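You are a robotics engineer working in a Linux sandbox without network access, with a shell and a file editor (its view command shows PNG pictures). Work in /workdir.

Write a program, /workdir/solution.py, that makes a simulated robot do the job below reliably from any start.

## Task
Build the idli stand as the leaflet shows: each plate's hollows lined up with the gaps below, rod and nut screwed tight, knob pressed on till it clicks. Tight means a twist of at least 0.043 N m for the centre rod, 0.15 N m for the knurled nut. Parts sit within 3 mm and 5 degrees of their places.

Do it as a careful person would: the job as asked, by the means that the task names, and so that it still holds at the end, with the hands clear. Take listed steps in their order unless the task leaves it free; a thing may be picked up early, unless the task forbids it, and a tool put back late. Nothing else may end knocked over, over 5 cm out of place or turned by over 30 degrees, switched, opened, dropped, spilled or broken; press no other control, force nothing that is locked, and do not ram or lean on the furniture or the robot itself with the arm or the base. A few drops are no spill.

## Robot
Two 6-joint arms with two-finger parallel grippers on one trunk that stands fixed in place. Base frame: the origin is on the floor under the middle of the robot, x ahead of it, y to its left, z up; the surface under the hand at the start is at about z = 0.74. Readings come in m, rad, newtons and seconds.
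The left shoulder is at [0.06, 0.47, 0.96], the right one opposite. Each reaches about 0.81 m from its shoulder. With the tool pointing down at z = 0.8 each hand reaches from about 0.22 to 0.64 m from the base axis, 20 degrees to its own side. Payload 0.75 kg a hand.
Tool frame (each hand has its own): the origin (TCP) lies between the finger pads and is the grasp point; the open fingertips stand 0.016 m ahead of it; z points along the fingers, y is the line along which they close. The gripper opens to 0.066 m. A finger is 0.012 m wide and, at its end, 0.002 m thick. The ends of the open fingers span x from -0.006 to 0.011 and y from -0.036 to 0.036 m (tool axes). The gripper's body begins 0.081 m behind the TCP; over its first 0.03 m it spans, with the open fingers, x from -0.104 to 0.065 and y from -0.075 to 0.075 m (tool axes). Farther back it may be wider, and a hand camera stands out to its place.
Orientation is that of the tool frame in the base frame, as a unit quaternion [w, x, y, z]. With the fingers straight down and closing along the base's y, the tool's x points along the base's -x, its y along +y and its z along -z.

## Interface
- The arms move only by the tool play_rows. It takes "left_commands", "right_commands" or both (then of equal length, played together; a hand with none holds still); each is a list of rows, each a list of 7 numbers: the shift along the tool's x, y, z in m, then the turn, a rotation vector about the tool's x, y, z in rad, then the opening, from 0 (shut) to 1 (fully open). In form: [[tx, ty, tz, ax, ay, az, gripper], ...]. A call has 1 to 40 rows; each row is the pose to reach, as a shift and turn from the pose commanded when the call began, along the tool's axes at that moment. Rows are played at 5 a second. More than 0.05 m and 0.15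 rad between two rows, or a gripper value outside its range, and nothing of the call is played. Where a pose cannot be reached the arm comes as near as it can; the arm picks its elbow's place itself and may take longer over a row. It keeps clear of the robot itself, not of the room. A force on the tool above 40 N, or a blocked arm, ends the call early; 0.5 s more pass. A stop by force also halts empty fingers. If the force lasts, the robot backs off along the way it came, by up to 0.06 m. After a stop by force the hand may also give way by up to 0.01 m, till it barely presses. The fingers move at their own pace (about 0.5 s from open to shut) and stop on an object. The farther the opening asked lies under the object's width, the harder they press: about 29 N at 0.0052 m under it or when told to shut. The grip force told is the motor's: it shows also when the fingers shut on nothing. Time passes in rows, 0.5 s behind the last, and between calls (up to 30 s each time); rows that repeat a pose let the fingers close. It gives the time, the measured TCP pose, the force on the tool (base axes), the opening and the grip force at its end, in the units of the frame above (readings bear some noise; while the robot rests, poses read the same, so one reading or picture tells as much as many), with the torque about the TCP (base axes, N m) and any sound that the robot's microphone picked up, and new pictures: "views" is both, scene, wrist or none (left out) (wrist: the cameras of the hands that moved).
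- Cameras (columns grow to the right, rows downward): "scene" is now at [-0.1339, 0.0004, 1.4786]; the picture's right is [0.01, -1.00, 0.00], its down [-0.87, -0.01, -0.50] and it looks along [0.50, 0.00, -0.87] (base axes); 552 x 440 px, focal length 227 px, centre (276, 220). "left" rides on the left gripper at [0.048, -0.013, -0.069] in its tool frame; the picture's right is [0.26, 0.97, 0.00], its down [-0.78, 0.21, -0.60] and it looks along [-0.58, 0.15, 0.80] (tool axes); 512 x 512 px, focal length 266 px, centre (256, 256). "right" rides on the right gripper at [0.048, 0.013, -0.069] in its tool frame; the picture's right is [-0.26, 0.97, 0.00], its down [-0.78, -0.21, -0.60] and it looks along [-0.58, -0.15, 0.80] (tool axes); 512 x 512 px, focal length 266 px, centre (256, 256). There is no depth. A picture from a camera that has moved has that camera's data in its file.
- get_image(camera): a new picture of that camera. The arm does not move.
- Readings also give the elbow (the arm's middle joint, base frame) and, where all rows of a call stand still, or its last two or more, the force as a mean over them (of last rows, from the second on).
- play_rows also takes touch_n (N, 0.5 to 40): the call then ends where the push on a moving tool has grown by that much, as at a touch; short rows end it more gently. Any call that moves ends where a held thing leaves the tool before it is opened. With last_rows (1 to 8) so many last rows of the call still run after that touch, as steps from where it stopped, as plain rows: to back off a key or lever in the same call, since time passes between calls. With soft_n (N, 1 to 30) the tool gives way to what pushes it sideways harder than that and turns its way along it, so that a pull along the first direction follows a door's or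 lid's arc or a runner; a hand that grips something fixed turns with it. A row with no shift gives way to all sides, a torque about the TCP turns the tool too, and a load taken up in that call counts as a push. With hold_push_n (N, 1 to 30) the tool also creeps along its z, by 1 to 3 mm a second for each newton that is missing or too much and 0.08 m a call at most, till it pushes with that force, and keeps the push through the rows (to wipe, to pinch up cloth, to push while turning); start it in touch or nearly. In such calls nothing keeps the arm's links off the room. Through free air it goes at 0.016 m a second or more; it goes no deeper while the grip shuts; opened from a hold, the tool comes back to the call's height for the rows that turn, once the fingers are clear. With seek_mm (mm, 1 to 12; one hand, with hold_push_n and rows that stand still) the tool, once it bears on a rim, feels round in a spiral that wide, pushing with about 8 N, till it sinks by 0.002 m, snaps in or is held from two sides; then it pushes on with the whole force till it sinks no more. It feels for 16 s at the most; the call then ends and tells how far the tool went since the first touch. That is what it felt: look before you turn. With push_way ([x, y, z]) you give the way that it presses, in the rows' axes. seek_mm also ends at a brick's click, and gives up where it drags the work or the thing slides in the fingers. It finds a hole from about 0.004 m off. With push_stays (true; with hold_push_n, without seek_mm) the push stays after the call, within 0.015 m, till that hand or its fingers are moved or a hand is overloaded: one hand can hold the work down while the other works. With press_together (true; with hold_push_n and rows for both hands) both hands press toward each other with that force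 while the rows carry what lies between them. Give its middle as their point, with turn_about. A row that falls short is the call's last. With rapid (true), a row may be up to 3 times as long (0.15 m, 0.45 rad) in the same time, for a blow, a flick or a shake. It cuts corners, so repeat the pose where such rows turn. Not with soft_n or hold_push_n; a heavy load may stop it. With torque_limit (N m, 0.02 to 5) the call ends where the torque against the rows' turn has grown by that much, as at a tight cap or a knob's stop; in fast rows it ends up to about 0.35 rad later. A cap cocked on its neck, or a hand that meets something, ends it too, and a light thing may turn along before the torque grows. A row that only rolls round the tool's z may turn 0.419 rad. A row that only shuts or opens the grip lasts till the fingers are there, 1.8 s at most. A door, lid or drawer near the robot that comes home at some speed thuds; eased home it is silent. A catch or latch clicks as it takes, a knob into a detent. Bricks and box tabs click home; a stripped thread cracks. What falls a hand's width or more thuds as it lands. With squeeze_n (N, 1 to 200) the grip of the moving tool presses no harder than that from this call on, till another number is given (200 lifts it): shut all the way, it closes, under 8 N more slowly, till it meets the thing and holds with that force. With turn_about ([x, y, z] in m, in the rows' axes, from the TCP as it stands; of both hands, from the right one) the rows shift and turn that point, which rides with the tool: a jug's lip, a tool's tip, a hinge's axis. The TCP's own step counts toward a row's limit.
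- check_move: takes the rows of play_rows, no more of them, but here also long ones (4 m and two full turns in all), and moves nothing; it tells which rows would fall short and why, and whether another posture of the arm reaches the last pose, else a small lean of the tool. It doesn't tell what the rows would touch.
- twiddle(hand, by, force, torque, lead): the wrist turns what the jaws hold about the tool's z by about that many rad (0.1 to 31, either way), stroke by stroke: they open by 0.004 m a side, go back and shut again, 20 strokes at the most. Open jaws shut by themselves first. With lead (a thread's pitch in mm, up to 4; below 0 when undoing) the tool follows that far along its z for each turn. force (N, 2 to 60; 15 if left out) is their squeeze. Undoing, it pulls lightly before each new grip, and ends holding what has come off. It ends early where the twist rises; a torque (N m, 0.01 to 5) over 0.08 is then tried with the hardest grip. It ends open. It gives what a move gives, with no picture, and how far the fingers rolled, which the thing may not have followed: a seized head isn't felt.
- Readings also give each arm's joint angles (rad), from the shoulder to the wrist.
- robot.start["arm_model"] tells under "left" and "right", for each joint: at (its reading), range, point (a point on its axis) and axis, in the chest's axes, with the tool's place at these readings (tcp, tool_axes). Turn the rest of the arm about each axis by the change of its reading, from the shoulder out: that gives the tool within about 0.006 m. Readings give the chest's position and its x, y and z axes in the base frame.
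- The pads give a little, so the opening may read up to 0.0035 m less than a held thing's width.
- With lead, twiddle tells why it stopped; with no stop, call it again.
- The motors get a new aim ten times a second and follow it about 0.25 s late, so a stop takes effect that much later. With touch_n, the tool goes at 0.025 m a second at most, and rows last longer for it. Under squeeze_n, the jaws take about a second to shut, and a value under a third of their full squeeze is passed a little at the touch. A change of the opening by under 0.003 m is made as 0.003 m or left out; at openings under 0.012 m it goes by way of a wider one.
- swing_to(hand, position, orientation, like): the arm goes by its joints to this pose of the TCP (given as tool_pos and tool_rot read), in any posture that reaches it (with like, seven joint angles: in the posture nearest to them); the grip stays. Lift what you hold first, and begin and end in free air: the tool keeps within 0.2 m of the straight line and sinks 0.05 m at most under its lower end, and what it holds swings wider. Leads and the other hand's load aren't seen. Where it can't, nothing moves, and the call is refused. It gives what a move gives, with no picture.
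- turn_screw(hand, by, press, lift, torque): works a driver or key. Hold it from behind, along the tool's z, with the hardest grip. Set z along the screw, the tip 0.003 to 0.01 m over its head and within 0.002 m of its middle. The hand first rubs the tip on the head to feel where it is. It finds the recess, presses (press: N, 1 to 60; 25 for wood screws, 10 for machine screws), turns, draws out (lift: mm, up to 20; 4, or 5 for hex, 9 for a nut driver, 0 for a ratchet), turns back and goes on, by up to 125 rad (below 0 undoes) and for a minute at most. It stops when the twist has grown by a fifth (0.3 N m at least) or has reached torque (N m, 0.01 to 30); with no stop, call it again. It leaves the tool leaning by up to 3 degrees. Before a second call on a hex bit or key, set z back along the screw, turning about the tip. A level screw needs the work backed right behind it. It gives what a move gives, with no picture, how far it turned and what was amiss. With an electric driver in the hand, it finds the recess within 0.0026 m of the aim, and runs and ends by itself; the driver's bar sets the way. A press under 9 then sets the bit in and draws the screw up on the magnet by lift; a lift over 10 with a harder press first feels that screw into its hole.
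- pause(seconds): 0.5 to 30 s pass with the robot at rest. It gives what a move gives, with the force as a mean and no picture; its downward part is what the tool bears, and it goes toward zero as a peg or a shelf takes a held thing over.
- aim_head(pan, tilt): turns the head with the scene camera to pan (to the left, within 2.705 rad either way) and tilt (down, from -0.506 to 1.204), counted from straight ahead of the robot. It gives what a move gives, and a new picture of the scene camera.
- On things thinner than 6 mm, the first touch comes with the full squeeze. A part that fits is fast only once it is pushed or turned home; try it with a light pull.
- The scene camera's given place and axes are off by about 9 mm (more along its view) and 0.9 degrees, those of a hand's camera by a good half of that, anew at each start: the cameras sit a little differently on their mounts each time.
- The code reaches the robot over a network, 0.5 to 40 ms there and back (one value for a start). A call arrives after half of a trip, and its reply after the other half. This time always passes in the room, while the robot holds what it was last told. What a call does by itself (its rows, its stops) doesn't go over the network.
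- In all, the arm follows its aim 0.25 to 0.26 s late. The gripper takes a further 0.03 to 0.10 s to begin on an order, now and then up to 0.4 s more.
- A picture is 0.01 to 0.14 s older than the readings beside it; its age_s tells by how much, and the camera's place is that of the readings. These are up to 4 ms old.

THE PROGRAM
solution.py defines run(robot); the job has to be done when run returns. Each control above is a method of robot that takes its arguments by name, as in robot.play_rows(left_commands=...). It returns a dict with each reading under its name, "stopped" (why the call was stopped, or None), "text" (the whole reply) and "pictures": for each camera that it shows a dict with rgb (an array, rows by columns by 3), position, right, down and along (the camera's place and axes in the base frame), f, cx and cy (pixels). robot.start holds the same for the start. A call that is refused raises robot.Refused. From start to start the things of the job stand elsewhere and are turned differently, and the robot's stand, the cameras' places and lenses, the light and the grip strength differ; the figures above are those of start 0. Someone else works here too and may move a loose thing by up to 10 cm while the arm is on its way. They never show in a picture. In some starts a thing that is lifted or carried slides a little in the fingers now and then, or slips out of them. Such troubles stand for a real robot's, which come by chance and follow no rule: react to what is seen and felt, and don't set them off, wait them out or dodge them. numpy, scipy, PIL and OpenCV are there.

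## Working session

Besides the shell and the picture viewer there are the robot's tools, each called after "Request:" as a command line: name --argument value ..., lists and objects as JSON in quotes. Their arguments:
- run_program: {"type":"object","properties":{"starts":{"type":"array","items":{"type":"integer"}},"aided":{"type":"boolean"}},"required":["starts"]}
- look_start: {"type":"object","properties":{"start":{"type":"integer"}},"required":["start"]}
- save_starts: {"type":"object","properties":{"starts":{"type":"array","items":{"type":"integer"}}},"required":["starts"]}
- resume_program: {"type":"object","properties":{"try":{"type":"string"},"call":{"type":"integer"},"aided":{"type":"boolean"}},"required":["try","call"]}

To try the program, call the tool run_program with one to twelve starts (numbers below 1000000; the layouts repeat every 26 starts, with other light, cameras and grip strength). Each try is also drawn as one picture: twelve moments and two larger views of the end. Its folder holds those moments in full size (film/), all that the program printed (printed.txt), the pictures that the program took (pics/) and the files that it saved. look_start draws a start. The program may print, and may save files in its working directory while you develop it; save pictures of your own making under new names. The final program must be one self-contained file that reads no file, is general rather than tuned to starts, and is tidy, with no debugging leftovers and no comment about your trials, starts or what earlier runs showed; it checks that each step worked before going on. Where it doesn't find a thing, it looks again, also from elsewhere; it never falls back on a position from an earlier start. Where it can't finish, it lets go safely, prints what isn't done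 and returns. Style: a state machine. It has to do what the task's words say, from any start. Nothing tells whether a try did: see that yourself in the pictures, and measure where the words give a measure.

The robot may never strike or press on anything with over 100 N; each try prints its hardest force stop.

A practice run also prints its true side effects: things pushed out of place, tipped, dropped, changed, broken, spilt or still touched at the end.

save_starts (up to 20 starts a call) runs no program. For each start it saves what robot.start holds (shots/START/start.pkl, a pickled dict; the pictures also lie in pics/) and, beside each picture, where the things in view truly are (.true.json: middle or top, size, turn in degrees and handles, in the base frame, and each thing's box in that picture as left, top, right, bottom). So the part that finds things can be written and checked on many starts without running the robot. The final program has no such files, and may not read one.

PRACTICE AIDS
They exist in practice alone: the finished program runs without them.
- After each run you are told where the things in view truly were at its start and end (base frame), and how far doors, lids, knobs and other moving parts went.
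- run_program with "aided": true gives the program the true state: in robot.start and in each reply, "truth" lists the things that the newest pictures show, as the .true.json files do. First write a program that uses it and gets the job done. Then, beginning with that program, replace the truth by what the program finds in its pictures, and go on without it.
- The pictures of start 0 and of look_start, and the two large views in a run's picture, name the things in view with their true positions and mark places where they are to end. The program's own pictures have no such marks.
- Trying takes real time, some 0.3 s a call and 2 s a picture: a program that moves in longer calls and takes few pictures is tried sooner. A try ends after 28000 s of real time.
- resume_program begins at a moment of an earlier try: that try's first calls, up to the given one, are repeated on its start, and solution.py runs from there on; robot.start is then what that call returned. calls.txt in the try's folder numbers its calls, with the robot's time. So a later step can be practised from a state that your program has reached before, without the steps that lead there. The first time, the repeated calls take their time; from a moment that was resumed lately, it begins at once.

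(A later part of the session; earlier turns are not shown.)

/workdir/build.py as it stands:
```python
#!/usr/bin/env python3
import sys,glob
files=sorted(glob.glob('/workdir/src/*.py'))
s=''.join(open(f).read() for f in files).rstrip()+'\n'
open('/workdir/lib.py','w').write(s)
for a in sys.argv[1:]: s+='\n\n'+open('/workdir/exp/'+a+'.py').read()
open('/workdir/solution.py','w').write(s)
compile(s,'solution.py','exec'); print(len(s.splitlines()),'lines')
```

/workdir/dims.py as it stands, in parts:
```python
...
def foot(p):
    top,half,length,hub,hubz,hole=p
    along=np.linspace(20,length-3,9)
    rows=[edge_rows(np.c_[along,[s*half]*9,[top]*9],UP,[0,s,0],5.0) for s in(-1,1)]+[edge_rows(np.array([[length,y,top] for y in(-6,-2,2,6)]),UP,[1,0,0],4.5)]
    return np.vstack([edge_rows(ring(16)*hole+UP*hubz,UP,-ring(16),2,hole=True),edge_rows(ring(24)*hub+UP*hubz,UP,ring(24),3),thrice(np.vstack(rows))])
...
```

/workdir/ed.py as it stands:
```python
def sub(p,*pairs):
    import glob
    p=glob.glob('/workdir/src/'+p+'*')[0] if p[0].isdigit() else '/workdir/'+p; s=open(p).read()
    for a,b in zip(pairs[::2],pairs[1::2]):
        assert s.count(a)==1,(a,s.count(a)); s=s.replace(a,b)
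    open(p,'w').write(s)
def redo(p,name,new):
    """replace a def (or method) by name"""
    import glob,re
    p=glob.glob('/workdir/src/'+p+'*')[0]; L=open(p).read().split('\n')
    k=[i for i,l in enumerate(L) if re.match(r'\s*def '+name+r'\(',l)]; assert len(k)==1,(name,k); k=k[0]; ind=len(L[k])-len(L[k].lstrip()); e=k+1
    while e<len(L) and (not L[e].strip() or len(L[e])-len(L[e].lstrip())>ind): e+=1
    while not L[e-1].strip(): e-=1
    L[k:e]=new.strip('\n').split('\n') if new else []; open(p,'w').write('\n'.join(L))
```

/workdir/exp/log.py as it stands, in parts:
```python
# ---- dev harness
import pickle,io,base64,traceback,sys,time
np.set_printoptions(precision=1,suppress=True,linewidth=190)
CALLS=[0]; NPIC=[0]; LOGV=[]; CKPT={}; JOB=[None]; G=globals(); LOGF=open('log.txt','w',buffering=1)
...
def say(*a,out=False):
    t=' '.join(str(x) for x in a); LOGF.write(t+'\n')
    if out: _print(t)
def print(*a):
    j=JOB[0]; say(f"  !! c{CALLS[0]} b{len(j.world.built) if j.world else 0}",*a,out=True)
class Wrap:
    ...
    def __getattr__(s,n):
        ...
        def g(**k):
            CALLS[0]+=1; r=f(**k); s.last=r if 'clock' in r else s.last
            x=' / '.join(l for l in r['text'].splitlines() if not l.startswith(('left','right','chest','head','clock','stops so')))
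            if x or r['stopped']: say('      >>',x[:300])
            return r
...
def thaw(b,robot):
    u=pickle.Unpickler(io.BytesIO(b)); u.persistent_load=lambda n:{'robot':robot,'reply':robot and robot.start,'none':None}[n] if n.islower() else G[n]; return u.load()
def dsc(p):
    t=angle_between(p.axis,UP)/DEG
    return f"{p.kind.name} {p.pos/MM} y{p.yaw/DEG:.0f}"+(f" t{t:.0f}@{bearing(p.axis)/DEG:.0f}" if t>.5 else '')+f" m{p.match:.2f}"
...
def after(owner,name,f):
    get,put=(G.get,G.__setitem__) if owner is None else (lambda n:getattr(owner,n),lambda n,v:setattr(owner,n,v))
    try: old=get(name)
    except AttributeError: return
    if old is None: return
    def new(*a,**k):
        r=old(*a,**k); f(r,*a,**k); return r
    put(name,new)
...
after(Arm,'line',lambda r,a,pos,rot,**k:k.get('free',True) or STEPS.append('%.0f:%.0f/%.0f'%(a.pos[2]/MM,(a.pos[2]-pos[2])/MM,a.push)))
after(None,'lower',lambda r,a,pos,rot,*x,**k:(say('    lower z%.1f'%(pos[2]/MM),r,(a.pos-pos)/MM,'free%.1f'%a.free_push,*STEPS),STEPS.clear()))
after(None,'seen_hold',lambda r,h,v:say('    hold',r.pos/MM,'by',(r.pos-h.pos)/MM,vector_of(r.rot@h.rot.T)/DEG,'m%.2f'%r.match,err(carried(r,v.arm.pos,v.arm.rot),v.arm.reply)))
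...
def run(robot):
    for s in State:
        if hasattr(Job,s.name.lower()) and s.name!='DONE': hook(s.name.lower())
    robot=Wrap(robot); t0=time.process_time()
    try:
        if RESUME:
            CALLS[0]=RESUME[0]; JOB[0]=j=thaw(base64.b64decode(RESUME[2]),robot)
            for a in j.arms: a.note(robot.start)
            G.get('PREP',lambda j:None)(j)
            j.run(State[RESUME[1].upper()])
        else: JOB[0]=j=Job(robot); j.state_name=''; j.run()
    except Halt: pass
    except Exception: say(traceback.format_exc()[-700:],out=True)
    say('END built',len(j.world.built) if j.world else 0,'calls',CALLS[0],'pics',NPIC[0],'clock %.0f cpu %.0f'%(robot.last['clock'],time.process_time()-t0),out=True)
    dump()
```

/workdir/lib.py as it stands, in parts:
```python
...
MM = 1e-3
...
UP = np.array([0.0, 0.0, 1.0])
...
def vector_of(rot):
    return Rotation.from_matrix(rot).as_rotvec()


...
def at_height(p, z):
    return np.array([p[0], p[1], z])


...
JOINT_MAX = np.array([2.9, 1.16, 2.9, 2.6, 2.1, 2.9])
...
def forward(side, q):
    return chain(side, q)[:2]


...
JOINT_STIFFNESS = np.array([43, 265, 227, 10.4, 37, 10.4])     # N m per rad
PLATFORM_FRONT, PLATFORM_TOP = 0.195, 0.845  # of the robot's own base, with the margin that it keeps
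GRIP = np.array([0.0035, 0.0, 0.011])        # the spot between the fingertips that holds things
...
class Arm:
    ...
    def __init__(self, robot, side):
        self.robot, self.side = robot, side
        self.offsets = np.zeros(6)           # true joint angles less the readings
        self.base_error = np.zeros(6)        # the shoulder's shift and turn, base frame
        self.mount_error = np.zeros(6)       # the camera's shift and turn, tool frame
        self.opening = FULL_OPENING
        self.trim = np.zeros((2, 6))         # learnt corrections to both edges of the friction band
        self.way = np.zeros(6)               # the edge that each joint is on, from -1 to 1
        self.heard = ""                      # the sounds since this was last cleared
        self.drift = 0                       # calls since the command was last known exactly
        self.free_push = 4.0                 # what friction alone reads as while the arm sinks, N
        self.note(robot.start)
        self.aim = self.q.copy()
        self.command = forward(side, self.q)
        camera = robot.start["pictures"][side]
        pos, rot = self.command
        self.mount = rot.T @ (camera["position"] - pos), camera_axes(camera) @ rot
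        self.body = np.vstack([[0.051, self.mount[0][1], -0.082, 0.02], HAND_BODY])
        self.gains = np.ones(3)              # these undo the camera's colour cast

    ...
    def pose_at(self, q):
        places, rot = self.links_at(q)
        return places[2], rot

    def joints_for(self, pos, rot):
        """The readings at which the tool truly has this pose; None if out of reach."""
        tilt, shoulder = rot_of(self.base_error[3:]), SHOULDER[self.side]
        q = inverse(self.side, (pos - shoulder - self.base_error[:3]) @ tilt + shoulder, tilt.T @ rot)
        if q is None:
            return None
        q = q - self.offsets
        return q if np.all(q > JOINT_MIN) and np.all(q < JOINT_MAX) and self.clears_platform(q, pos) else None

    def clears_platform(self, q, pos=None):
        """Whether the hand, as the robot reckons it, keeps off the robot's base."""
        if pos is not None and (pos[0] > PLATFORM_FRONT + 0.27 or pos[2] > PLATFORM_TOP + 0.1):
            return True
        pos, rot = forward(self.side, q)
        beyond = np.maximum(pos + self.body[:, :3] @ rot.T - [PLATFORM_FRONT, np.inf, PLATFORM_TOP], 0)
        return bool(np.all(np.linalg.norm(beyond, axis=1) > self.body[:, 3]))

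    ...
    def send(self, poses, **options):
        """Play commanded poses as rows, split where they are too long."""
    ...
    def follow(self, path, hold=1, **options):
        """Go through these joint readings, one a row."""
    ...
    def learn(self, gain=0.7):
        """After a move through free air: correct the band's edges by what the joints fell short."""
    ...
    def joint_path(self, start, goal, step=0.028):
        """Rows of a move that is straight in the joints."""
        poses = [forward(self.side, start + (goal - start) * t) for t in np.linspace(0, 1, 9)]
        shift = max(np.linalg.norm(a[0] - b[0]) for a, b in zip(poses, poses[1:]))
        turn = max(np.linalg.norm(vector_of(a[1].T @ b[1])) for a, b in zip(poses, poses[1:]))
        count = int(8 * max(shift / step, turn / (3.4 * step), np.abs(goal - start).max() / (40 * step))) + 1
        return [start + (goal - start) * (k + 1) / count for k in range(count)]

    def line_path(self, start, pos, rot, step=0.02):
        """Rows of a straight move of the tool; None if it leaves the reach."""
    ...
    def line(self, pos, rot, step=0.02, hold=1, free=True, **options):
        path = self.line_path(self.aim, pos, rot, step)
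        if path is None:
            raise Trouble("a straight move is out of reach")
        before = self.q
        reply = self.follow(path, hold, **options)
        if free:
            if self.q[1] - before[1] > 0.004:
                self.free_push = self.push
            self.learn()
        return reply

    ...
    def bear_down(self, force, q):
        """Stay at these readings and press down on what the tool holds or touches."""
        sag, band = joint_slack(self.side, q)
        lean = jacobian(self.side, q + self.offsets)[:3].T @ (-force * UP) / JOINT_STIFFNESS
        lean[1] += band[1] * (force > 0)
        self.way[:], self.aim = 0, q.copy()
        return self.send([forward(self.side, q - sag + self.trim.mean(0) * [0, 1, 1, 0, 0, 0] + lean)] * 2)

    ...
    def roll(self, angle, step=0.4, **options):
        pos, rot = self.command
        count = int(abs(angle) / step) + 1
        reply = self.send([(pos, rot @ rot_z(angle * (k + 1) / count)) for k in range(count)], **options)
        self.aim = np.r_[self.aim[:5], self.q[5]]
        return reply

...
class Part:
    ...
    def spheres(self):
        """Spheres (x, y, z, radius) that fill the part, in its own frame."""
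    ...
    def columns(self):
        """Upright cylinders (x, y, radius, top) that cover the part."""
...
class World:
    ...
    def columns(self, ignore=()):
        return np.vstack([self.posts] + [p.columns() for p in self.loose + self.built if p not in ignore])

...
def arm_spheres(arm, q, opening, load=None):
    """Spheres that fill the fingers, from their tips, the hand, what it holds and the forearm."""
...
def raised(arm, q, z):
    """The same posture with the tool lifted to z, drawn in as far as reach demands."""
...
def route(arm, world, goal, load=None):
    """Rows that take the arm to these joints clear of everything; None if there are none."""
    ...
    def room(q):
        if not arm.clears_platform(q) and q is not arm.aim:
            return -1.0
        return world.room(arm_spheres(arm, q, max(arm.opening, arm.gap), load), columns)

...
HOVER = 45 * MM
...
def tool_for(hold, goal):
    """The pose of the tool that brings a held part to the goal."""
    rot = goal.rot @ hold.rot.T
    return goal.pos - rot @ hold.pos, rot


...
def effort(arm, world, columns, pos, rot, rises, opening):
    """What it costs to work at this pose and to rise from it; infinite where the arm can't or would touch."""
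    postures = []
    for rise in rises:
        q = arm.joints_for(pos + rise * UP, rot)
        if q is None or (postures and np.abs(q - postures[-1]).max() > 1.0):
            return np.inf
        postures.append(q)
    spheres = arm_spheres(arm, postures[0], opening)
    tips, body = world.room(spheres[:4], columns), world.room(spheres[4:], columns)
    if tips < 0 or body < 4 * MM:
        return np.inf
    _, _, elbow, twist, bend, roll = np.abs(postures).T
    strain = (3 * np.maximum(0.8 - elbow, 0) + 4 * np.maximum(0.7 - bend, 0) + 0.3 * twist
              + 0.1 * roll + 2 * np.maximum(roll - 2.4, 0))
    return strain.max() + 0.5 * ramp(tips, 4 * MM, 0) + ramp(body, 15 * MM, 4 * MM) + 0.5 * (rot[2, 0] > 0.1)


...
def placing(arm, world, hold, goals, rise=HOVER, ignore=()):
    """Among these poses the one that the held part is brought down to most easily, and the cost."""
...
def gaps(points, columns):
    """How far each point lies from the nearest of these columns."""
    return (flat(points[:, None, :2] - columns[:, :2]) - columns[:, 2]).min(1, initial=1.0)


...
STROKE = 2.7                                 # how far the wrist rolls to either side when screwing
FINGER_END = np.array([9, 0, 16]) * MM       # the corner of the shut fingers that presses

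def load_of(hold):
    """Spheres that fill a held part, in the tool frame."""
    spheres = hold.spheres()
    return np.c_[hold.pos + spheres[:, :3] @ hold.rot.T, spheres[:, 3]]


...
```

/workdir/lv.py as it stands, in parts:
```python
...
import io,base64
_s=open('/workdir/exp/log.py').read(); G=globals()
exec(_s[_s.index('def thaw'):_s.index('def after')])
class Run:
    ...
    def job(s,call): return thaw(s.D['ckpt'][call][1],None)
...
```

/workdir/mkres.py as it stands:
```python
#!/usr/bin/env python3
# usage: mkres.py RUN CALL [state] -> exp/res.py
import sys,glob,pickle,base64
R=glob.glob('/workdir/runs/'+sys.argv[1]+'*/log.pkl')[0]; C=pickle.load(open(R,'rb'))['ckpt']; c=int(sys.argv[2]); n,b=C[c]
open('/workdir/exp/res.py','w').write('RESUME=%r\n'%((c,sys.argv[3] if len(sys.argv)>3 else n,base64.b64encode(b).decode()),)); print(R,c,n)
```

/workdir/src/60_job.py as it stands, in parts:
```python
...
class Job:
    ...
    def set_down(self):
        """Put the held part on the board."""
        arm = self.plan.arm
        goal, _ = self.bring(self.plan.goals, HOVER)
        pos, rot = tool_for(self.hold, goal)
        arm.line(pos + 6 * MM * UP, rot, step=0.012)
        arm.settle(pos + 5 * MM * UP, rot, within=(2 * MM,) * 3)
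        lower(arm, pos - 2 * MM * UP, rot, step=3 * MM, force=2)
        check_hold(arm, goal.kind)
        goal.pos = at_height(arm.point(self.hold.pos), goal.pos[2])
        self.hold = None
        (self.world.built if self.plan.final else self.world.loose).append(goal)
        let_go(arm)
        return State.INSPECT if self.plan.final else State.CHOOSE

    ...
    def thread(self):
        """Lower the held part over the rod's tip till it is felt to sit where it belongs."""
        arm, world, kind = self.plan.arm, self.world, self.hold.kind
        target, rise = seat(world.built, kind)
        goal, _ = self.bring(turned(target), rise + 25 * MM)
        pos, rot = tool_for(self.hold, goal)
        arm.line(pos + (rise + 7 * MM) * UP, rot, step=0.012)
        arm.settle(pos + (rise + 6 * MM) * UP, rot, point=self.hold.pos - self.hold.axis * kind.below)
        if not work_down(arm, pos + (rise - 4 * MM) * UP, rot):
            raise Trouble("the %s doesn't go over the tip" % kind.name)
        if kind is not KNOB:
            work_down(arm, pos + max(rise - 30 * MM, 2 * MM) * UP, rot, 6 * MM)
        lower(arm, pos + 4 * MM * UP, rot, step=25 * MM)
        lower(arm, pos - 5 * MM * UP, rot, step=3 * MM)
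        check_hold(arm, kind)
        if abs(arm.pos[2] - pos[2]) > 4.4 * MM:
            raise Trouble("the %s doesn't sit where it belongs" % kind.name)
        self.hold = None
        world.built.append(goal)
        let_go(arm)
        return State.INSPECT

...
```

```bash
cd /workdir && cat > /tmp/e.py <<'E'
from ed import *
sub('20','''        self.free_push = 4.0                 # what friction alone reads as while the arm sinks, N
''','',
'''        before = self.q
        reply = self.follow(path, hold, **options)
        if free:
            if self.q[1] - before[1] > 0.004:
                self.free_push = self.push
            self.learn()
''','''        reply = self.follow(path, hold, **options)
        if free:
            self.learn()
''',
'''np.all(q < JOINT_MAX) and self.clears_platform(q, pos) else None''','''np.all(q < JOINT_MAX) and self.platform_room(q, pos) > 0 else None''',
'PLATFORM_FRONT, PLATFORM_TOP = 0.195, 0.845','PLATFORM_FRONT, PLATFORM_TOP = 0.192, 0.840')
redo('20','clears_platform','''
    def platform_room(self, q, pos):
        """How far the hand, with the tool at about pos and as the robot reckons it, keeps off the robot's base."""
        if pos[0] > PLATFORM_FRONT + 0.27 or pos[2] > PLATFORM_TOP + 0.12:
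            return 1.0
        pos, rot = forward(self.side, q)
        beyond = np.maximum(pos + self.body[:, :3] @ rot.T - [PLATFORM_FRONT, np.inf, PLATFORM_TOP], 0)
        return float((np.linalg.norm(beyond, axis=1) - self.body[:, 3]).min())
''')
sub('40','''        if not arm.clears_platform(q) and q is not arm.aim:''','''        if q is not arm.aim and arm.platform_room(q, forward(arm.side, q)[0]) < 0:''')
sub('45','''    tips, body = world.room(spheres[:4], columns), world.room(spheres[4:], columns)
''','''    tips = world.room(spheres[:4], columns)
    body = min(world.room(spheres[4:], columns), arm.platform_room(postures[0], pos) - 4 * MM)
''')
redo('50','lower','''
def lower(arm, pos, rot, step=2 * MM):
    """Step down till the tool is at this height; False if something holds it up."""
    z = arm.pose_at(arm.aim)[0][2]
    stalled = arm.pos[2] - z > 6 * MM
    while arm.pos[2] > pos[2] + 0.5 * MM:
        before, drop = arm.pos[2], np.clip(z - pos[2], 2 * MM, step)
        if before - z > 12 * MM or (stalled and arm.push > TOUCH) or arm.joints_for(at_height(pos, z - drop), rot) is None:
            return False
        z -= drop
        arm.line(at_height(pos, z), rot, step=max(step / 2, 4 * MM), free=False)
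        stalled = before - arm.pos[2] < drop / 2
    return True
''')
sub('50','''FINGER_END =''','''TOUCH = 5.5                                  # N; friction alone reads as less while an arm sinks
FINGER_END =''')
import re
s=open('src/60_job.py').read(); s=s.replace(', force=2)',')').replace('> 4.4 * MM','> 3.5 * MM'); open('src/60_job.py','w').write(s)
sub('exp/log.py',"'free%.1f'%a.free_push,","",
"            CALLS[0]+=1; r=f(**k);","            if CALLS[0]>1400: say('CALL CAP',out=True); raise Halt\n            CALLS[0]+=1; r=f(**k);",
"'clock %.0f cpu %.0f'%(robot.last['clock'],time.process_time()-t0),out=True)","'clock %.0f cpu %.0f mem %d'%(robot.last['clock'],time.process_time()-t0,resource.getrusage(0).ru_maxrss//1024),out=True)",
"import pickle,io,","import resource,pickle,io,")
E
PYTHONPATH=. python3 /tmp/e.py; ./build.py; cat > /tmp/t.py <<'E'
from lv import *
R=Run('038_start3'); j=R.job(121); a=j.plan.arm; W=j.world
print(dsc(j.site) if 'dsc' in G else j.site.pos, a.pos, a.aim)
_,goal=placing(a,W,j.hold,j.plan.goals,HOVER); pos,rot=tool_for(j.hold,goal); pos=pos+HOVER*UP
q=a.joints_for(pos,rot); print(pos,q,rot[:,2])
load=load_of(j.hold); C=W.columns()
room=lambda q:(round(W.room(arm_spheres(a,q,a.gap,load),C)*1e3),round(a.platform_room(q,forward(a.side,q)[0])*1e3))
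print(room(a.aim),room(q))
for z in (.85,.9,.96,1.02,1.08,1.14,1.2):
    u,v=raised(a,a.aim,z),raised(a,q,z); print(z,a.pose_at(v)[0],[room(x) for x in (a.line_path(q,*a.pose_at(v),step=.028) or a.joint_path(q,v))],'across',min(room(x) for x in a.joint_path(u,v)))
print(route(a,W,q,load) is not None)
E
OMP_NUM_THREADS=1 PYTHONPATH=. python3 /tmp/t.py
```

```text
1920 linesTraceback (most recent call last):
  File "/tmp/t.py", line 1, in <module>
    from lv import *
  File "/workdir/lv.py", line 1, in <module>
    exec(open('/workdir/dv.py').read())
    ~~~~^^^^^^^^^^^^^^^^^^^^^^^^^^^^^^^
  File "<string>", line 1, in <module>
  File "<string>", line 8, in <module>
ModuleNotFoundError: No module named 'cv2'
```

```bash
cd /workdir && echo $PYTHONPATH; OMP_NUM_THREADS=1 python3 /tmp/t.py
```

```text
foot [431.96 142.59 774.  ] y0 m0.00 [ 0.53 -0.11  0.83] [ 0.41  0.9   1.11  0.86  1.1  -1.74]
[0.43 0.14 0.83] [ 1.11  1.07  0.76 -0.53  0.65  0.74] [ 0.55  0.43 -0.71]
(32, 1000) (4, 131)
0.85 [0.43 0.14 0.85] [(4, 138)] across (-21, 1000)
0.9 [0.43 0.14 0.9 ] [(4, 140), (5, 146), (16, 155)] across (-14, 1000)
0.96 [0.43 0.14 0.96] [(4, 140), (7, 148), (24, 159), (46, 173), (55, 189)] across (20, 1000)
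1.02 [0.41 0.11 1.02] [(0, 138), (1, 145), (22, 155), (40, 169), (36, 1000), (40, 1000), (56, 1000)] across (30, 1000)
1.08 [0.4  0.1  1.08] [(-1, 138), (1, 145), (23, 156), (38, 170), (34, 1000), (40, 1000), (58, 1000), (81, 1000), (106, 1000)] across (72, 1000)
1.14 [0.39 0.08 1.14] [(-2, 137), (-3, 142), (17, 151), (33, 163), (29, 178), (29, 1000), (44, 1000), (65, 1000), (88, 1000), (113, 1000), (138, 1000), (163, 1000)] across (130, 1000)
1.2 [0.37 0.04 1.2 ] [(-4, 136), (-5, 140), (18, 149), (26, 161), (20, 1000), (25, 1000), (44, 1000), (68, 1000), (94, 1000), (119, 1000), (145, 1000), (171, 1000), (197, 1000), (222, 1000)] across (193, 1000)
False
```

```bash
cd /workdir && for s in 0 4 6 11 12; do echo "== $s"; awk '/SCREW built 14/{p=1} /CHOOSE built 14/{p=0} p' runs/038_start$s/log.txt | grep "stand\|roll 5\|roll [0-9]\|>>" | sed 's/  */ /g; s/\[ /[/g' | cut -c1-100 | awk '/roll/{n++; if(n>1&&n<6) next} {print}'; done
```

```text
== 0
 stand plate [387.2 -97.7 909.4] y43 m0.33 ERR [-0.8 0.3] dy0 tt0 z[0.891, 0.915] mis0.0
 roll 5.36 -> 2.70 [387.3 -96.4 957.3] F[1.5 0.8 11.8] Tz0.01 gap26.9 fg29.1
 roll 5.36 -> 2.69 [386.9 -97.3 952.2] F[1.7 1.2 10.9] Tz-0.01 gap26.5 fg29.0
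 roll 5.36 -> 2.68 [387. -97.2 950.4] F[-0.9 -2.1 9.2] Tz0.04 gap26.9 fg29.5
 >> stopped in row 5 (right hand): the torque grew by the amount asked; the commanded pose is now th
 roll 5.36 -> -1.02 [387.1 -97.4 948.9] F[3.8 3.5 0.8] Tz-0.01 gap26.2 fg28.6
 >> stopped in row 3 (right hand): the torque grew by the amount asked; the commanded pose is now th
 roll 5.36 -> -2.31 [387.8 -97.4 950.4] F[-4.4 -5.1 -0.2] Tz0.02 gap26.2 fg28.9
 stand plate [387.1 -97.3 909.2] y57 m0.32 ERR [-0.9 -0.3] dy0 tt0 z[0.891, 0.915] mis0.0
== 4
 stand plate [346.2 64.9 909.4] y89 m0.37 ERR [-9.8 -0.1] dy-0 tt0 z[0.891, 0.915] mis0.0
 roll 5.38 -> 2.69 [346.9 66. 956.9] F[2.4 -4.1 13. ] Tz0.00 gap26.0 fg32.7
 roll 5.38 -> 2.69 [347.5 65.7 952.4] F[1.4 0.6 9.6] Tz0.07 gap26.3 fg33.0
 roll 5.37 -> 2.69 [347.3 65.7 951.5] F[-4.8 6.5 8.7] Tz0.09 gap26.0 fg33.4
 >> stopped in row 4 (left hand): the torque grew by the amount asked; the commanded pose is now the
 roll 5.37 -> -1.39 [344.3 65.5 951.3] F[-4. 4.2 0.4] Tz0.04 gap26.0 fg33.3
 >> stopped in row 3 (left hand): the torque grew by the amount asked; the commanded pose is now the
 roll 5.37 -> -2.17 [344.9 64.3 950.2] F[3.6 -5.1 1.7] Tz-0.01 gap26.2 fg32.9
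 stand plate [346. 66. 909.1] y101 m0.44 ERR [-11. 1.] dy0 tt0 z[0.891, 0.915] mis0.0
== 6
 stand plate [328.2 9.3 909.4] y65 m0.36 ERR [1.2 -5.7] dy0 tt0 z[0.891, 0.915] mis0.0
 roll 5.41 -> 2.69 [327.8 8.8 958.9] F[-4.9 9.5 7.2] Tz0.01 gap26.8 fg32.8
 roll 5.41 -> 2.69 [327.7 8.8 953.4] F[-2.7 4.4 10.9] Tz0.04 gap26.0 fg32.4
 roll 5.42 -> 2.69 [327.3 8.8 952.3] F[0.5 -0.9 13.1] Tz0.12 gap26.8 fg33.1
 >> stopped in row 3 (left hand): the torque grew by the amount asked; the commanded pose is now the
 roll 5.42 -> -1.85 [327.2 8.8 951.3] F[4.4 -6.8 3.1] Tz0.03 gap26.8 fg33.2
 >> stopped in row 3 (left hand): the torque grew by the amount asked; the commanded pose is now the
 roll 5.41 -> -2.28 [327.5 9.3 950.3] F[5.4 -8.4 2.9] Tz0.02 gap26.0 fg33.6
 stand plate [328.1 9.2 909.1] y77 m0.41 ERR [1.1 -5.8] dy0 tt0 z[0.891, 0.915] mis0.0
== 11
 stand plate [327.2 116.2 909.3] y57 m0.44 ERR [-2.8 0.2] dy1 tt0 z[0.891, 0.915] mis0.0
 roll 5.41 -> 2.69 [326.4 115.6 958.1] F[-2.3 3. 10. ] Tz0.04 gap26.8 fg25.9
 roll 5.41 -> 2.69 [326.8 115.4 952.5] F[-0.3 -0.4 11.6] Tz0.05 gap26.6 fg25.9
 roll 5.41 -> 2.68 [326.6 115.6 952.4] F[0. 0.9 11. ] Tz0.10 gap26.9 fg25.6
 >> stopped in row 3 (left hand): the torque grew by the amount asked; the commanded pose is now the
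 roll 5.41 -> -1.85 [327.6 115.4 952.4] F[-1.9 1.7 -1.4] Tz0.03 gap26.3 fg26.3
 >> stopped in row 3 (left hand): the torque grew by the amount asked; the commanded pose is now the
 roll 5.41 -> -2.15 [327.3 115.5 950.3] F[-0.9 1.4 -0.4] Tz0.03 gap26.3 fg26.1
 stand plate [327.5 116. 908.9] y48 m0.35 ERR [-2.5 0. ] dy0 tt0 z[0.891, 0.915] mis0.0
== 12
 roll 5.39 -> 2.69 [330.5 -48.6 957.5] F[0.3 0.1 10.3] Tz0.05 gap26.2 fg28.0
 roll 5.39 -> 2.69 [330.3 -48.3 953.1] F[0.5 0.8 10.7] Tz0.02 gap26.8 fg28.2
 roll 5.39 -> 2.68 [329.9 -49. 951. ] F[-2.6 -5.1 8.1] Tz0.15 gap26.6 fg27.5
 >> stopped in row 3 (right hand): the torque grew by the amount asked; the commanded pose is now th
 roll 5.39 -> -1.94 [330.4 -48.6 951.2] F[-2.6 -3.6 0.5] Tz-0.02 gap26.2 fg28.1
 >> stopped in row 3 (right hand): the torque grew by the amount asked; the commanded pose is now th
 roll 5.39 -> -2.27 [331.2 -48.3 948.9] F[-1.8 -2.9 -0.4] Tz-0.01 gap26.2 fg28.2
 stand plate [329.6 -48.5 909.1] y75 m0.28 ERR [-0.4 -3.5] dy-0 tt0 z[0.891, 0.915] mis0.0
```

```bash
cd /workdir && cat > /tmp/t.py <<'E'
from lv import *
R=Run('038_start12')
for t in R.E[-1]['truth']: print(t)
for e in R.E:
    if e['truth'] and e['state'] in('inspect','screw','press'):
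        j=thaw(e['job'],None)
        if len(j.world.built)>=13: print(e['call'],e['state'],len(j.world.built),[(t['name'][-8:],t['yaw']) for t in e['truth'] if 'board' not in t['name'] and 'sleeve' not in t['name']])
E
OMP_NUM_THREADS=1 python3 /tmp/t.py; cat runs/038_start12/printed.txt; grep -n "SCREW\|PRESS" runs/038_start{0,11,12}/log.txt; ls runs/038_start12
```

```text
{'name': 'three-legged stand foot', 'centre': [0.322, -0.035, 0.766], 'size': [0.128, 0.111, 0.028], 'yaw': -146.0, 'tilt': 0, 'foot_top_z': [0.752, 0.78]}
{'name': 'idli plate', 'centre': [0.33, -0.045, 0.791], 'size': [0.146, 0.146, 0.024], 'yaw': -15.0, 'tilt': 0, 'foot_top_z': [0.779, 0.803]}
{'name': 'idli plate', 'centre': [0.33, -0.045, 0.875], 'size': [0.146, 0.146, 0.024], 'yaw': 164.0, 'tilt': 0, 'foot_top_z': [0.863, 0.887]}
{'name': 'spacer sleeve', 'centre': [0.329, -0.045, 0.922], 'size': [0.016, 0.015, 0.015], 'yaw': -62.0, 'tilt': 180, 'foot_top_z': [0.915, 0.93]}
{'name': 'idli plate', 'centre': [0.33, -0.045, 0.819], 'size': [0.146, 0.146, 0.024], 'yaw': 166.0, 'tilt': 0, 'foot_top_z': [0.807, 0.831]}
{'name': 'idli plate', 'centre': [0.33, -0.045, 0.847], 'size': [0.146, 0.146, 0.024], 'yaw': -15.0, 'tilt': 0, 'foot_top_z': [0.835, 0.859]}
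{'name': 'idli plate', 'centre': [0.33, -0.045, 0.903], 'size': [0.146, 0.146, 0.024], 'yaw': -15.0, 'tilt': 0, 'foot_top_z': [0.891, 0.915]}
{'name': 'wide washer', 'centre': [0.33, -0.045, 0.931], 'size': [0.022, 0.021, 0.002], 'yaw': -65.0, 'tilt': 0, 'foot_top_z': [0.93, 0.932]}
{'name': 'centre rod', 'centre': [0.329, -0.045, 0.865], 'size': [0.019, 0.019, 0.185], 'yaw': -73.0, 'tilt': 0, 'foot_top_z': [0.772, 0.957]}
{'name': 'knurled nut', 'centre': [0.329, -0.045, 0.938], 'size': [0.028, 0.028, 0.012], 'yaw': 117.0, 'tilt': 0, 'foot_top_z': [0.932, 0.944]}
{'name': 'black lifting knob', 'centre': [0.329, -0.046, 0.961], 'size': [0.03, 0.03, 0.027], 'yaw': 70.0, 'tilt': 0, 'foot_top_z': [0.948, 0.975]}
{'name': 'green work board', 'centre': [0.445, -0.1, 0.755], 'size': [0.86, 0.34, 0.03], 'yaw': -90.0, 'tilt': 0, 'foot_top_z': [0.74, 0.77]}
994 inspect 13 [('and foot', -146.0), ('li plate', -26.0), ('li plate', 153.0), ('li plate', 155.0), ('li plate', -26.0), ('li plate', -26.0), ('e washer', -77.0), ('ntre rod', -85.0), ('rled nut', 127.0), ('ing knob', 138.0)]
1020 inspect 14 [('and foot', -146.0), ('li plate', -26.0), ('li plate', 153.0), ('li plate', 155.0), ('li plate', -26.0), ('li plate', -26.0), ('e washer', -77.0), ('ntre rod', -85.0), ('rled nut', 162.0), ('ing knob', 138.0)]
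1100 inspect 14 [('and foot', -146.0), ('li plate', -15.0), ('li plate', 164.0), ('li plate', 166.0), ('li plate', -15.0), ('li plate', -15.0), ('e washer', -65.0), ('ntre rod', -74.0), ('rled nut', 117.0), ('ing knob', 138.0)]
1132 inspect 15 [('and foot', -146.0), ('li plate', -15.0), ('li plate', 164.0), ('li plate', 166.0), ('li plate', -15.0), ('li plate', -15.0), ('e washer', -65.0), ('ntre rod', -73.0), ('rled nut', 117.0), ('ing knob', 70.0)]
  !! c261 b2 THREAD: a straight move is out of reach
  !! c343 b3 THREAD: the sleeve doesn't sit where it belongs
  !! c394 b3 THREAD: a straight move is out of reach
  !! c444 b3 THREAD: a straight move is out of reach
  !! c529 b4 THREAD: the plate doesn't sit where it belongs
  !! c852 b11 THREAD: the sleeve doesn't sit where it belongs
  !! c900 b11 THREAD: the sleeve doesn't sit where it belongs
END built 15 calls 1143 pics 136 clock 2457 cpu 213
runs/038_start0/log.txt:114:418s call 158 SCREW built 2
runs/038_start0/log.txt:171:  !! c247 b2 SCREW: the right arm was stopped: stopped in row 14 (right hand): the held thing left the tool; the commanded pose is now the measured one
runs/038_start0/log.txt:208:735s call 292 SCREW built 2
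runs/038_start0/log.txt:565:2013s call 918 SCREW built 14
runs/038_start0/log.txt:641:2231s call 1030 PRESS built 15
runs/038_start11/log.txt:100:406s call 148 SCREW built 2
runs/038_start11/log.txt:472:1689s call 782 SCREW built 14
runs/038_start11/log.txt:550:1924s call 898 PRESS built 15
runs/038_start12/log.txt:103:372s call 138 SCREW built 2
runs/038_start12/log.txt:661:2207s call 1020 SCREW built 14
runs/038_start12/log.txt:736:2434s call 1132 PRESS built 15
calls.txt
film
film.png
log.pkl
log.txt
pics
printed.txt
solution.py
```

```bash
cd /workdir
cat > exp/e1.py <<'E'
def yaws(robot,tag):
    T=robot.get_image(camera='scene').get('truth') or []
    say('   Y',tag,*['%s:%.0f/%.0f'%(t['name'].split()[-1][:3],t['yaw'],t['foot_top_z'][1]*1e3) for t in T if t['name'].split()[-1] in('foot','rod','nut','washer') or (t['name'].endswith('plate') and t['foot_top_z'][1]>.91)])
def stroke(arm, twist):
    start = arm.rolled; N[0]+=1
    arm.bear_down(8, arm.q)
    tight=False
    if N[0]<6: tight = bool(arm.roll(STROKE - start, torque_limit=twist)["stopped"]); yaws(arm.robot,'rolled')
    else:
        for k in range(5):
            tight = bool(arm.roll((STROKE - start)/5, torque_limit=twist)["stopped"]); yaws(arm.robot,'part')
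            if tight: break
    arm.bear_down(0, arm.q); yaws(arm.robot,'eased')
    return arm.rolled - start, tight
N=[0]
after(Arm,'grip',lambda r,a,o,**k:N[0]>5 and yaws(a.robot,'grip'))
STOP=lambda j,s:s=='choose'
def PREP(j): yaws(j.robot,'start')
E
./mkres.py 038_start11 782 && ./build.py log res e1
```

```text
/workdir/runs/038_start11/log.pkl 782 choose
2043 lines
```

Request:
resume_program --try "038_start11" --call 782 --aided true

```text
start 11: the program ran to its end; ended at 1689 s after 1 calls; force stops 0; side effects: none; picture: runs/039_start11/film.png
truly, at the start (base frame, m): three-legged stand foot middle [0.459, 0.022, 0.766], turned 93.0 degrees; idli plate middle [0.531, 0.4, 0.764], turned -80.0 degrees; spacer sleeve middle [0.321, 0.042, 0.759], turned -32.0 degrees; idli plate middle [0.359, 0.395, 0.764], turned -15.0 degrees; spacer sleeve middle [0.366, -0.018, 0.759], turned -119.0 degrees; idli plate middle [0.515, 0.198, 0.764], turned 75.0 degrees; spacer sleeve middle [0.253, -0.152, 0.748], turned -95.0 degrees; idli plate middle [0.626, -0.309, 0.76], turned -6.0 degrees; spacer sleeve middle [0.402, -0.192, 0.759], turned 149.0 degrees; idli plate middle [0.389, -0.36, 0.763], turned -86.0 degrees; spacer sleeve middle [0.501, -0.218, 0.759], turned 19.0 degrees; wide washer middle [0.445, -0.085, 0.763], turned -90.0 degrees; centre rod middle [0.345, 0.175, 0.845], turned -90.0 degrees; knurled nut middle [0.624, -0.184, 0.752], turned 72.0 degrees; black lifting knob middle [0.393, -0.149, 0.765], turned 98.0 degrees; green work board middle [0.445, 0.05, 0.755], turned -90.0 degrees
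truly, at the end (base frame, m): three-legged stand foot middle [0.342, 0.115, 0.766], turned 87.0 degrees; idli plate middle [0.329, 0.116, 0.791], turned -154.0 degrees; spacer sleeve middle [0.329, 0.116, 0.895], turned -51.0 degrees; idli plate middle [0.33, 0.116, 0.903], turned 86.0 degrees; spacer sleeve middle [0.329, 0.116, 0.867], turned -156.0 degrees; idli plate middle [0.329, 0.116, 0.819], turned 26.0 degrees; spacer sleeve middle [0.329, 0.116, 0.923], turned 32.0 degrees; idli plate middle [0.329, 0.116, 0.847], turned -35.0 degrees; idli plate middle [0.33, 0.116, 0.875], turned -94.0 degrees; wide washer middle [0.329, 0.116, 0.931], turned -152.0 degrees; centre rod middle [0.329, 0.115, 0.865], turned -85.0 degrees; knurled nut middle [0.329, 0.115, 0.946], turned -174.0 degrees; black lifting knob middle [0.393, -0.149, 0.765], turned 98.0 degrees; green work board middle [0.445, 0.05, 0.755], turned -90.0 degrees
END built 14 calls 783 pics 0 clock 1689 cpu 0 mem 99
```

```bash
cd /workdir && ./mkres.py 038_start11 782 screw && ./build.py log res e1
```

```text
/workdir/runs/038_start11/log.pkl 782 choose
2043 lines
```

Request:
resume_program --try "038_start11" --call 782 --aided true

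```text
start 11: the program ran to its end; ended at 1831 s after 125 calls; force stops 0; side effects: none; picture: runs/040_start11/film.png
truly, at the start (base frame, m): three-legged stand foot middle [0.459, 0.022, 0.766], turned 93.0 degrees; idli plate middle [0.531, 0.4, 0.764], turned -80.0 degrees; spacer sleeve middle [0.321, 0.042, 0.759], turned -32.0 degrees; idli plate middle [0.359, 0.395, 0.764], turned -15.0 degrees; spacer sleeve middle [0.366, -0.018, 0.759], turned -119.0 degrees; idli plate middle [0.515, 0.198, 0.764], turned 75.0 degrees; spacer sleeve middle [0.253, -0.152, 0.748], turned -95.0 degrees; idli plate middle [0.626, -0.309, 0.76], turned -6.0 degrees; spacer sleeve middle [0.402, -0.192, 0.759], turned 149.0 degrees; idli plate middle [0.389, -0.36, 0.763], turned -86.0 degrees; spacer sleeve middle [0.501, -0.218, 0.759], turned 19.0 degrees; wide washer middle [0.445, -0.085, 0.763], turned -90.0 degrees; centre rod middle [0.345, 0.175, 0.845], turned -90.0 degrees; knurled nut middle [0.624, -0.184, 0.752], turned 72.0 degrees; black lifting knob middle [0.393, -0.149, 0.765], turned 98.0 degrees; green work board middle [0.445, 0.05, 0.755], turned -90.0 degrees
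truly, at the end (base frame, m): idli plate middle [0.329, 0.116, 0.791], turned -159.0 degrees; idli plate middle [0.33, 0.116, 0.903], turned 80.0 degrees; idli plate middle [0.33, 0.116, 0.819], turned 20.0 degrees; idli plate middle [0.33, 0.116, 0.847], turned -42.0 degrees; idli plate middle [0.33, 0.116, 0.875], turned -100.0 degrees; centre rod middle [0.329, 0.115, 0.865], turned -90.0 degrees; knurled nut middle [0.329, 0.115, 0.938], turned 127.0 degrees; black lifting knob middle [0.393, -0.149, 0.765], turned 98.0 degrees; green work board middle [0.445, 0.05, 0.755], turned -90.0 degrees
END built 14 calls 907 pics 2 clock 1831 cpu 2 mem 135
```

```bash
cd /workdir && grep "Y \|roll \|>> stop" runs/040*/log.txt | sed 's/  */ /g; s/\[ /[/g' | cut -c1-120
```

```text
 Y start pla:86/915 was:-152/932 rod:-85/957 nut:-174/952
 roll 5.41 -> 2.69 [326.8 115.3 957.8] F[-1. -0.4 11. ] Tz0.05 gap26.8 fg26.2
 Y rolled pla:86/915 was:-152/932 rod:-85/957 nut:-124/951
 Y eased pla:86/915 was:-152/932 rod:-85/957 nut:-124/951
 roll -5.40 -> -2.71 [327.2 115.3 957.8] F[3. -3.4 -0.2] Tz0.01 gap37.8 fg0.2
 roll 5.41 -> 2.69 [327. 115.3 956.8] F[-2.9 3.7 7.8] Tz0.01 gap26.2 fg25.8
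 Y rolled pla:86/915 was:-152/932 rod:-85/957 nut:-73/950
 Y eased pla:86/915 was:-152/932 rod:-85/957 nut:-74/950
 roll -5.40 -> -2.71 [327.7 114.6 957.4] F[0.9 -1.4 0.1] Tz0.04 gap38.2 fg0.0
 roll 5.41 -> 2.69 [327.3 115.2 956.5] F[-3.5 2.7 9. ] Tz0.04 gap26.8 fg26.1
 Y rolled pla:86/915 was:-152/932 rod:-85/957 nut:-22/949
 Y eased pla:86/915 was:-152/932 rod:-85/957 nut:-22/949
 roll -5.40 -> -2.70 [327.3 114.8 956.7] F[0.9 -1.6 -0.5] Tz-0.01 gap37.8 fg0.0
 roll 5.41 -> 2.69 [327. 115.5 954.5] F[-1.2 0.5 11.2] Tz0.01 gap26.9 fg26.1
 Y rolled pla:86/915 was:-152/932 rod:-85/957 nut:28/947
 Y eased pla:86/915 was:-152/932 rod:-85/957 nut:28/947
 roll -5.40 -> -2.70 [327.2 115.8 955.3] F[-2.1 3.8 -0.9] Tz0.04 gap37.9 fg0.0
 roll 5.40 -> 2.69 [327.4 115.4 954.1] F[-1.8 2.1 10.1] Tz0.05 gap26.2 fg26.6
 Y rolled pla:86/915 was:-151/932 rod:-85/957 nut:79/946
 Y eased pla:86/915 was:-151/932 rod:-85/957 nut:79/946
 roll -5.40 -> -2.70 [327.5 114.5 954.7] F[0.1 -1.4 -1.6] Tz-0.01 gap38.2 fg0.1
 roll 1.08 -> -1.63 [327.9 116. 954.1] F[-3.8 4.4 10.6] Tz0.09 gap26.6 fg26.1
 Y part pla:86/915 was:-151/932 rod:-85/957 nut:17/946
 roll 1.08 -> -0.55 [327.7 115.3 954.1] F[-1.4 1.3 10. ] Tz0.03 gap26.6 fg26.1
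 Y part pla:86/915 was:-151/932 rod:-85/957 nut:-45/946
 roll 1.08 -> 0.53 [327.3 114.5 953.6] F[0.3 -0.6 10.9] Tz0.02 gap26.6 fg26.1
 Y part pla:86/915 was:-151/932 rod:-85/957 nut:-106/946
 roll 1.08 -> 1.62 [326.9 114.6 953.3] F[-2.4 2. 9. ] Tz-0.01 gap26.6 fg26.3
 Y part pla:86/915 was:-151/932 rod:-85/957 nut:-169/946
 roll 1.08 -> 2.69 [326.7 115.2 953.2] F[-1.3 1.1 11.4] Tz0.02 gap26.6 fg26.4
 Y part pla:86/915 was:-151/932 rod:-85/957 nut:130/945
 Y eased pla:86/915 was:-151/932 rod:-85/957 nut:130/945
 Y grip pla:86/915 was:-151/932 rod:-85/957 nut:130/945
 roll -5.40 -> -2.70 [326.8 114.9 953.7] F[-3.3 5.5 -3.1] Tz-0.08 gap37.6 fg0.0
 Y grip pla:86/915 was:-151/932 rod:-85/957 nut:130/945
 roll 1.08 -> -1.63 [327.6 115.5 953.6] F[-2.2 1. 12.2] Tz0.08 gap26.9 fg25.8
 Y part pla:86/915 was:-151/932 rod:-85/957 nut:69/945
 roll 1.08 -> -0.55 [327.5 115. 953.2] F[-1.5 2.6 9.9] Tz0.04 gap26.9 fg25.6
 Y part pla:86/915 was:-151/932 rod:-85/957 nut:7/945
 roll 1.08 -> 0.53 [327.5 114.9 952.9] F[-2.4 2.1 9.5] Tz0.03 gap26.9 fg25.8
 Y part pla:86/915 was:-151/932 rod:-85/957 nut:-55/945
 roll 1.08 -> 1.61 [327.2 114.9 952.8] F[-2.4 2.2 10.1] Tz0.06 gap26.9 fg25.8
 Y part pla:84/915 was:-153/932 rod:-86/957 nut:-117/944
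 roll 1.08 -> 2.68 [327.2 115.5 952.5] F[-4.7 5.4 9.3] Tz0.10 gap26.9 fg26.0
 Y part pla:66/915 was:-172/932 rod:-104/957 nut:-179/944
 Y eased pla:66/915 was:-172/932 rod:-104/957 nut:-179/944
 Y grip pla:66/915 was:-172/932 rod:-104/957 nut:-179/944
 roll -5.39 -> -2.70 [327.7 114.9 952.8] F[-1.3 1.9 -0.9] Tz-0.01 gap37.9 fg0.0
 Y grip pla:66/915 was:-172/932 rod:-104/957 nut:-179/944
 >> stopped in row 3 (left hand): the torque grew by the amount asked; the commanded pose is now the measured one
 roll 1.08 -> -1.90 [327.6 116. 951.3] F[-4.6 7.7 -0.8] Tz0.00 gap26.4 fg25.5
 Y part pla:69/915 was:-169/932 rod:-101/957 nut:134/944
 Y eased pla:69/915 was:-169/932 rod:-101/957 nut:134/944
 Y grip pla:69/915 was:-169/932 rod:-101/957 nut:134/944
 roll -0.80 -> -2.70 [327.6 115.8 951.5] F[-1.3 2.5 -1.7] Tz0.02 gap38.4 fg0.1
 Y grip pla:69/915 was:-169/932 rod:-101/957 nut:134/944
 >> stopped in row 3 (left hand): the torque grew by the amount asked; the commanded pose is now the measured one
 roll 1.08 -> -2.30 [327.3 115. 949.9] F[0.3 -3. 0.6] Tz0.02 gap26.3 fg25.9
 Y part pla:80/915 was:-158/932 rod:-90/957 nut:127/944
 Y eased pla:80/915 was:-158/932 rod:-90/957 nut:127/944
 Y grip pla:80/915 was:-158/932 rod:-90/957 nut:127/944
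```

```bash
cd /workdir
cat > exp/e1.py <<'E'
def yaws(robot,tag,cam='scene'):
    T=robot.get_image(camera=cam).get('truth') or []
    say('   Y',tag,*['%s:%.0f/%.0f'%(t['name'].split()[-1][:3],t['yaw'],t['foot_top_z'][1]*1e3) for t in T if t['name'].split()[-1] in('foot','rod','nut') or (t['name'].endswith('plate') and t['foot_top_z'][1]>.91)])
def twist(arm,n=6):
    T=[]
    for k in range(n): arm.send([arm.command]); T.append(arm.reply[arm.side+'_ft_torque'][2])
    lag=vector_of(forward(arm.side,arm.q)[1].T@arm.command[1])[2]
    return 'Tz%.3f+-%.3f lag%.1f z%.1f push%.1f'%(np.mean(T),np.std(T),lag*1e3,arm.pos[2]*1e3,arm.push)
def stroke(arm, tw):
    start = arm.rolled; N[0]+=1
    arm.bear_down(5, arm.q)
    if N[0]<7: arm.roll(STROKE - start); yaws(arm.robot,'rolled '+twist(arm))
    elif N[0]==7: arm.roll(4.0); yaws(arm.robot,'rolled '+twist(arm))
    else:
        for k in range(20):
            arm.roll(.2,step=.05); yaws(arm.robot,'%.2f '%arm.rolled+twist(arm))
        raise Halt
    arm.bear_down(0, arm.q)
    return arm.rolled - start, False
N=[0]
def PREP(j): yaws(j.robot,'start')
E
./mkres.py 038_start11 148 screw && ./build.py log res e1
```

```text
/workdir/runs/038_start11/log.pkl 148 screw
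2046 lines
```

Request:
resume_program --try "038_start11" --call 148 --aided true

```text
start 11: the program ran to its end; ended at 663 s after 278 calls; force stops 0; side effects: idli rod is still touched; picture: runs/041_start11/film.png
truly, at the start (base frame, m): three-legged stand foot middle [0.459, 0.022, 0.766], turned 93.0 degrees; idli plate middle [0.531, 0.4, 0.764], turned -80.0 degrees; spacer sleeve middle [0.321, 0.042, 0.759], turned -32.0 degrees; idli plate middle [0.359, 0.395, 0.764], turned -15.0 degrees; spacer sleeve middle [0.366, -0.018, 0.759], turned -119.0 degrees; idli plate middle [0.515, 0.198, 0.764], turned 75.0 degrees; spacer sleeve middle [0.253, -0.152, 0.748], turned -95.0 degrees; idli plate middle [0.626, -0.309, 0.76], turned -6.0 degrees; spacer sleeve middle [0.402, -0.192, 0.759], turned 149.0 degrees; idli plate middle [0.389, -0.36, 0.763], turned -86.0 degrees; spacer sleeve middle [0.501, -0.218, 0.759], turned 19.0 degrees; wide washer middle [0.445, -0.085, 0.763], turned -90.0 degrees; centre rod middle [0.345, 0.175, 0.845], turned -90.0 degrees; knurled nut middle [0.624, -0.184, 0.752], turned 72.0 degrees; black lifting knob middle [0.393, -0.149, 0.765], turned 98.0 degrees; green work board middle [0.445, 0.05, 0.755], turned -90.0 degrees
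truly, at the end (base frame, m): three-legged stand foot middle [0.338, 0.106, 0.766], turned 86.0 degrees; idli plate middle [0.531, 0.4, 0.764], turned -80.0 degrees; idli plate middle [0.359, 0.395, 0.764], turned -15.0 degrees; spacer sleeve middle [0.366, -0.018, 0.759], turned -119.0 degrees; idli plate middle [0.515, 0.198, 0.764], turned 75.0 degrees; idli plate middle [0.629, -0.309, 0.758], turned -11.0 degrees; spacer sleeve middle [0.402, -0.192, 0.759], turned 149.0 degrees; idli plate middle [0.388, -0.363, 0.763], turned -83.0 degrees; spacer sleeve middle [0.501, -0.218, 0.759], turned 19.0 degrees; wide washer middle [0.445, -0.085, 0.763], turned -90.0 degrees; centre rod middle [0.325, 0.107, 0.865], turned -104.0 degrees; knurled nut middle [0.625, -0.185, 0.751], turned 73.0 degrees; black lifting knob middle [0.393, -0.149, 0.765], turned 98.0 degrees; green work board middle [0.445, 0.05, 0.755], turned -90.0 degrees
END built 2 calls 426 pics 1 clock 663 cpu 2 mem 128
```

```bash
cd /workdir && grep "Y \|>> stop" runs/041*/log.txt | sed 's/  */ /g; s/\[ /[/g; s/nut:.*//' | cut -c1-120
```

```text
 Y start foo:88/780 rod:-103/965 
 Y rolled Tz0.027+-0.019 lag0.0 z945.8 push9.7 foo:88/780 rod:-50/964 
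 Y rolled Tz0.030+-0.015 lag1.1 z947.0 push8.2 foo:88/780 rod:0/963 
 Y rolled Tz0.015+-0.017 lag3.5 z946.4 push9.3 foo:88/780 rod:50/961 
 Y rolled Tz0.040+-0.008 lag5.4 z944.0 push9.8 foo:88/780 rod:102/961 
 Y rolled Tz0.047+-0.018 lag3.2 z943.1 push10.1 foo:88/780 rod:154/959 
 Y rolled Tz0.035+-0.010 lag2.4 z942.1 push9.5 foo:88/780 rod:-157/958 
 Y rolled Tz0.007+-0.017 lag2.1 z940.9 push6.4 foo:87/780 rod:-25/957 
 Y -2.51 Tz0.058+-0.016 lag2.9 z939.1 push7.0 foo:88/780 rod:-36/957 
 Y -2.31 Tz0.032+-0.021 lag2.2 z939.1 push8.2 foo:88/780 rod:-48/957 
 Y -2.11 Tz0.042+-0.009 lag4.2 z939.1 push9.5 foo:88/780 rod:-59/957 
 Y -1.91 Tz0.055+-0.019 lag3.8 z939.1 push8.1 foo:88/780 rod:-71/957 
 Y -1.71 Tz0.070+-0.006 lag5.0 z939.0 push7.4 foo:88/780 rod:-82/957 
 Y -1.52 Tz0.123+-0.015 lag8.6 z938.8 push8.3 foo:88/780 rod:-93/957 
 Y -1.32 Tz0.078+-0.018 lag3.8 z938.6 push6.6 foo:88/780 rod:-96/957 
 Y -1.12 Tz0.083+-0.023 lag12.7 z938.4 push7.0 foo:88/780 rod:-96/957 
 Y -0.93 Tz0.122+-0.013 lag10.5 z938.5 push6.0 foo:87/780 rod:-103/957 
 Y -0.72 Tz0.105+-0.013 lag3.8 z938.3 push9.7 foo:87/780 rod:-103/957 
 Y -0.51 Tz0.085+-0.011 lag-0.6 z937.8 push7.0 foo:87/780 rod:-104/957 
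 Y -0.33 Tz0.125+-0.027 lag12.7 z937.7 push7.1 foo:87/780 rod:-104/957 
 Y -0.12 Tz0.048+-0.020 lag4.8 z937.5 push5.5 foo:87/780 rod:-104/957 
 Y 0.08 Tz0.063+-0.027 lag3.0 z937.4 push6.0 foo:87/780 rod:-104/957 
 Y 0.28 Tz0.058+-0.019 lag3.0 z937.1 push6.8 foo:87/780 rod:-104/957 
 Y 0.48 Tz0.053+-0.024 lag1.2 z936.9 push8.2 foo:87/780 rod:-104/957 
 Y 0.68 Tz0.068+-0.020 lag4.5 z936.8 push5.1 foo:87/780 rod:-104/957 
 Y 0.88 Tz0.048+-0.023 lag2.2 z936.6 push5.5 foo:87/780 rod:-104/957 
 Y 1.08 Tz0.060+-0.021 lag3.2 z936.6 push6.0 foo:87/780 rod:-104/957 
 Y 1.28 Tz0.072+-0.013 lag4.9 z936.5 push5.9 foo:86/780 rod:-104/957 
```

```bash
cd /workdir && ls view start0 start0/pics; ls runs | head -30; cat shots/0/*.true.json | head -c 1500
```

```text
start0:
pics

start0/pics:
000_left.json
000_left.png
000_right.json
000_right.png
000_scene.json
000_scene.png

view:
a.png
b.png
002_start1
004_start0
005_start0
006_start0
006_start5
007_start0
007_start31
008_start0
009_start0
009_start5
010_start0
011_start0
012_start0
013_start16
014_start16
015_start16
016_start16
017_start16
018_start16
019_start16
020_start16
021_start16
022_start27
022_start32
022_start35
024_start27
024_start28
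024_start33
024_start37
024_start48cat: 'shots/0/*.true.json': No such file or directory
```

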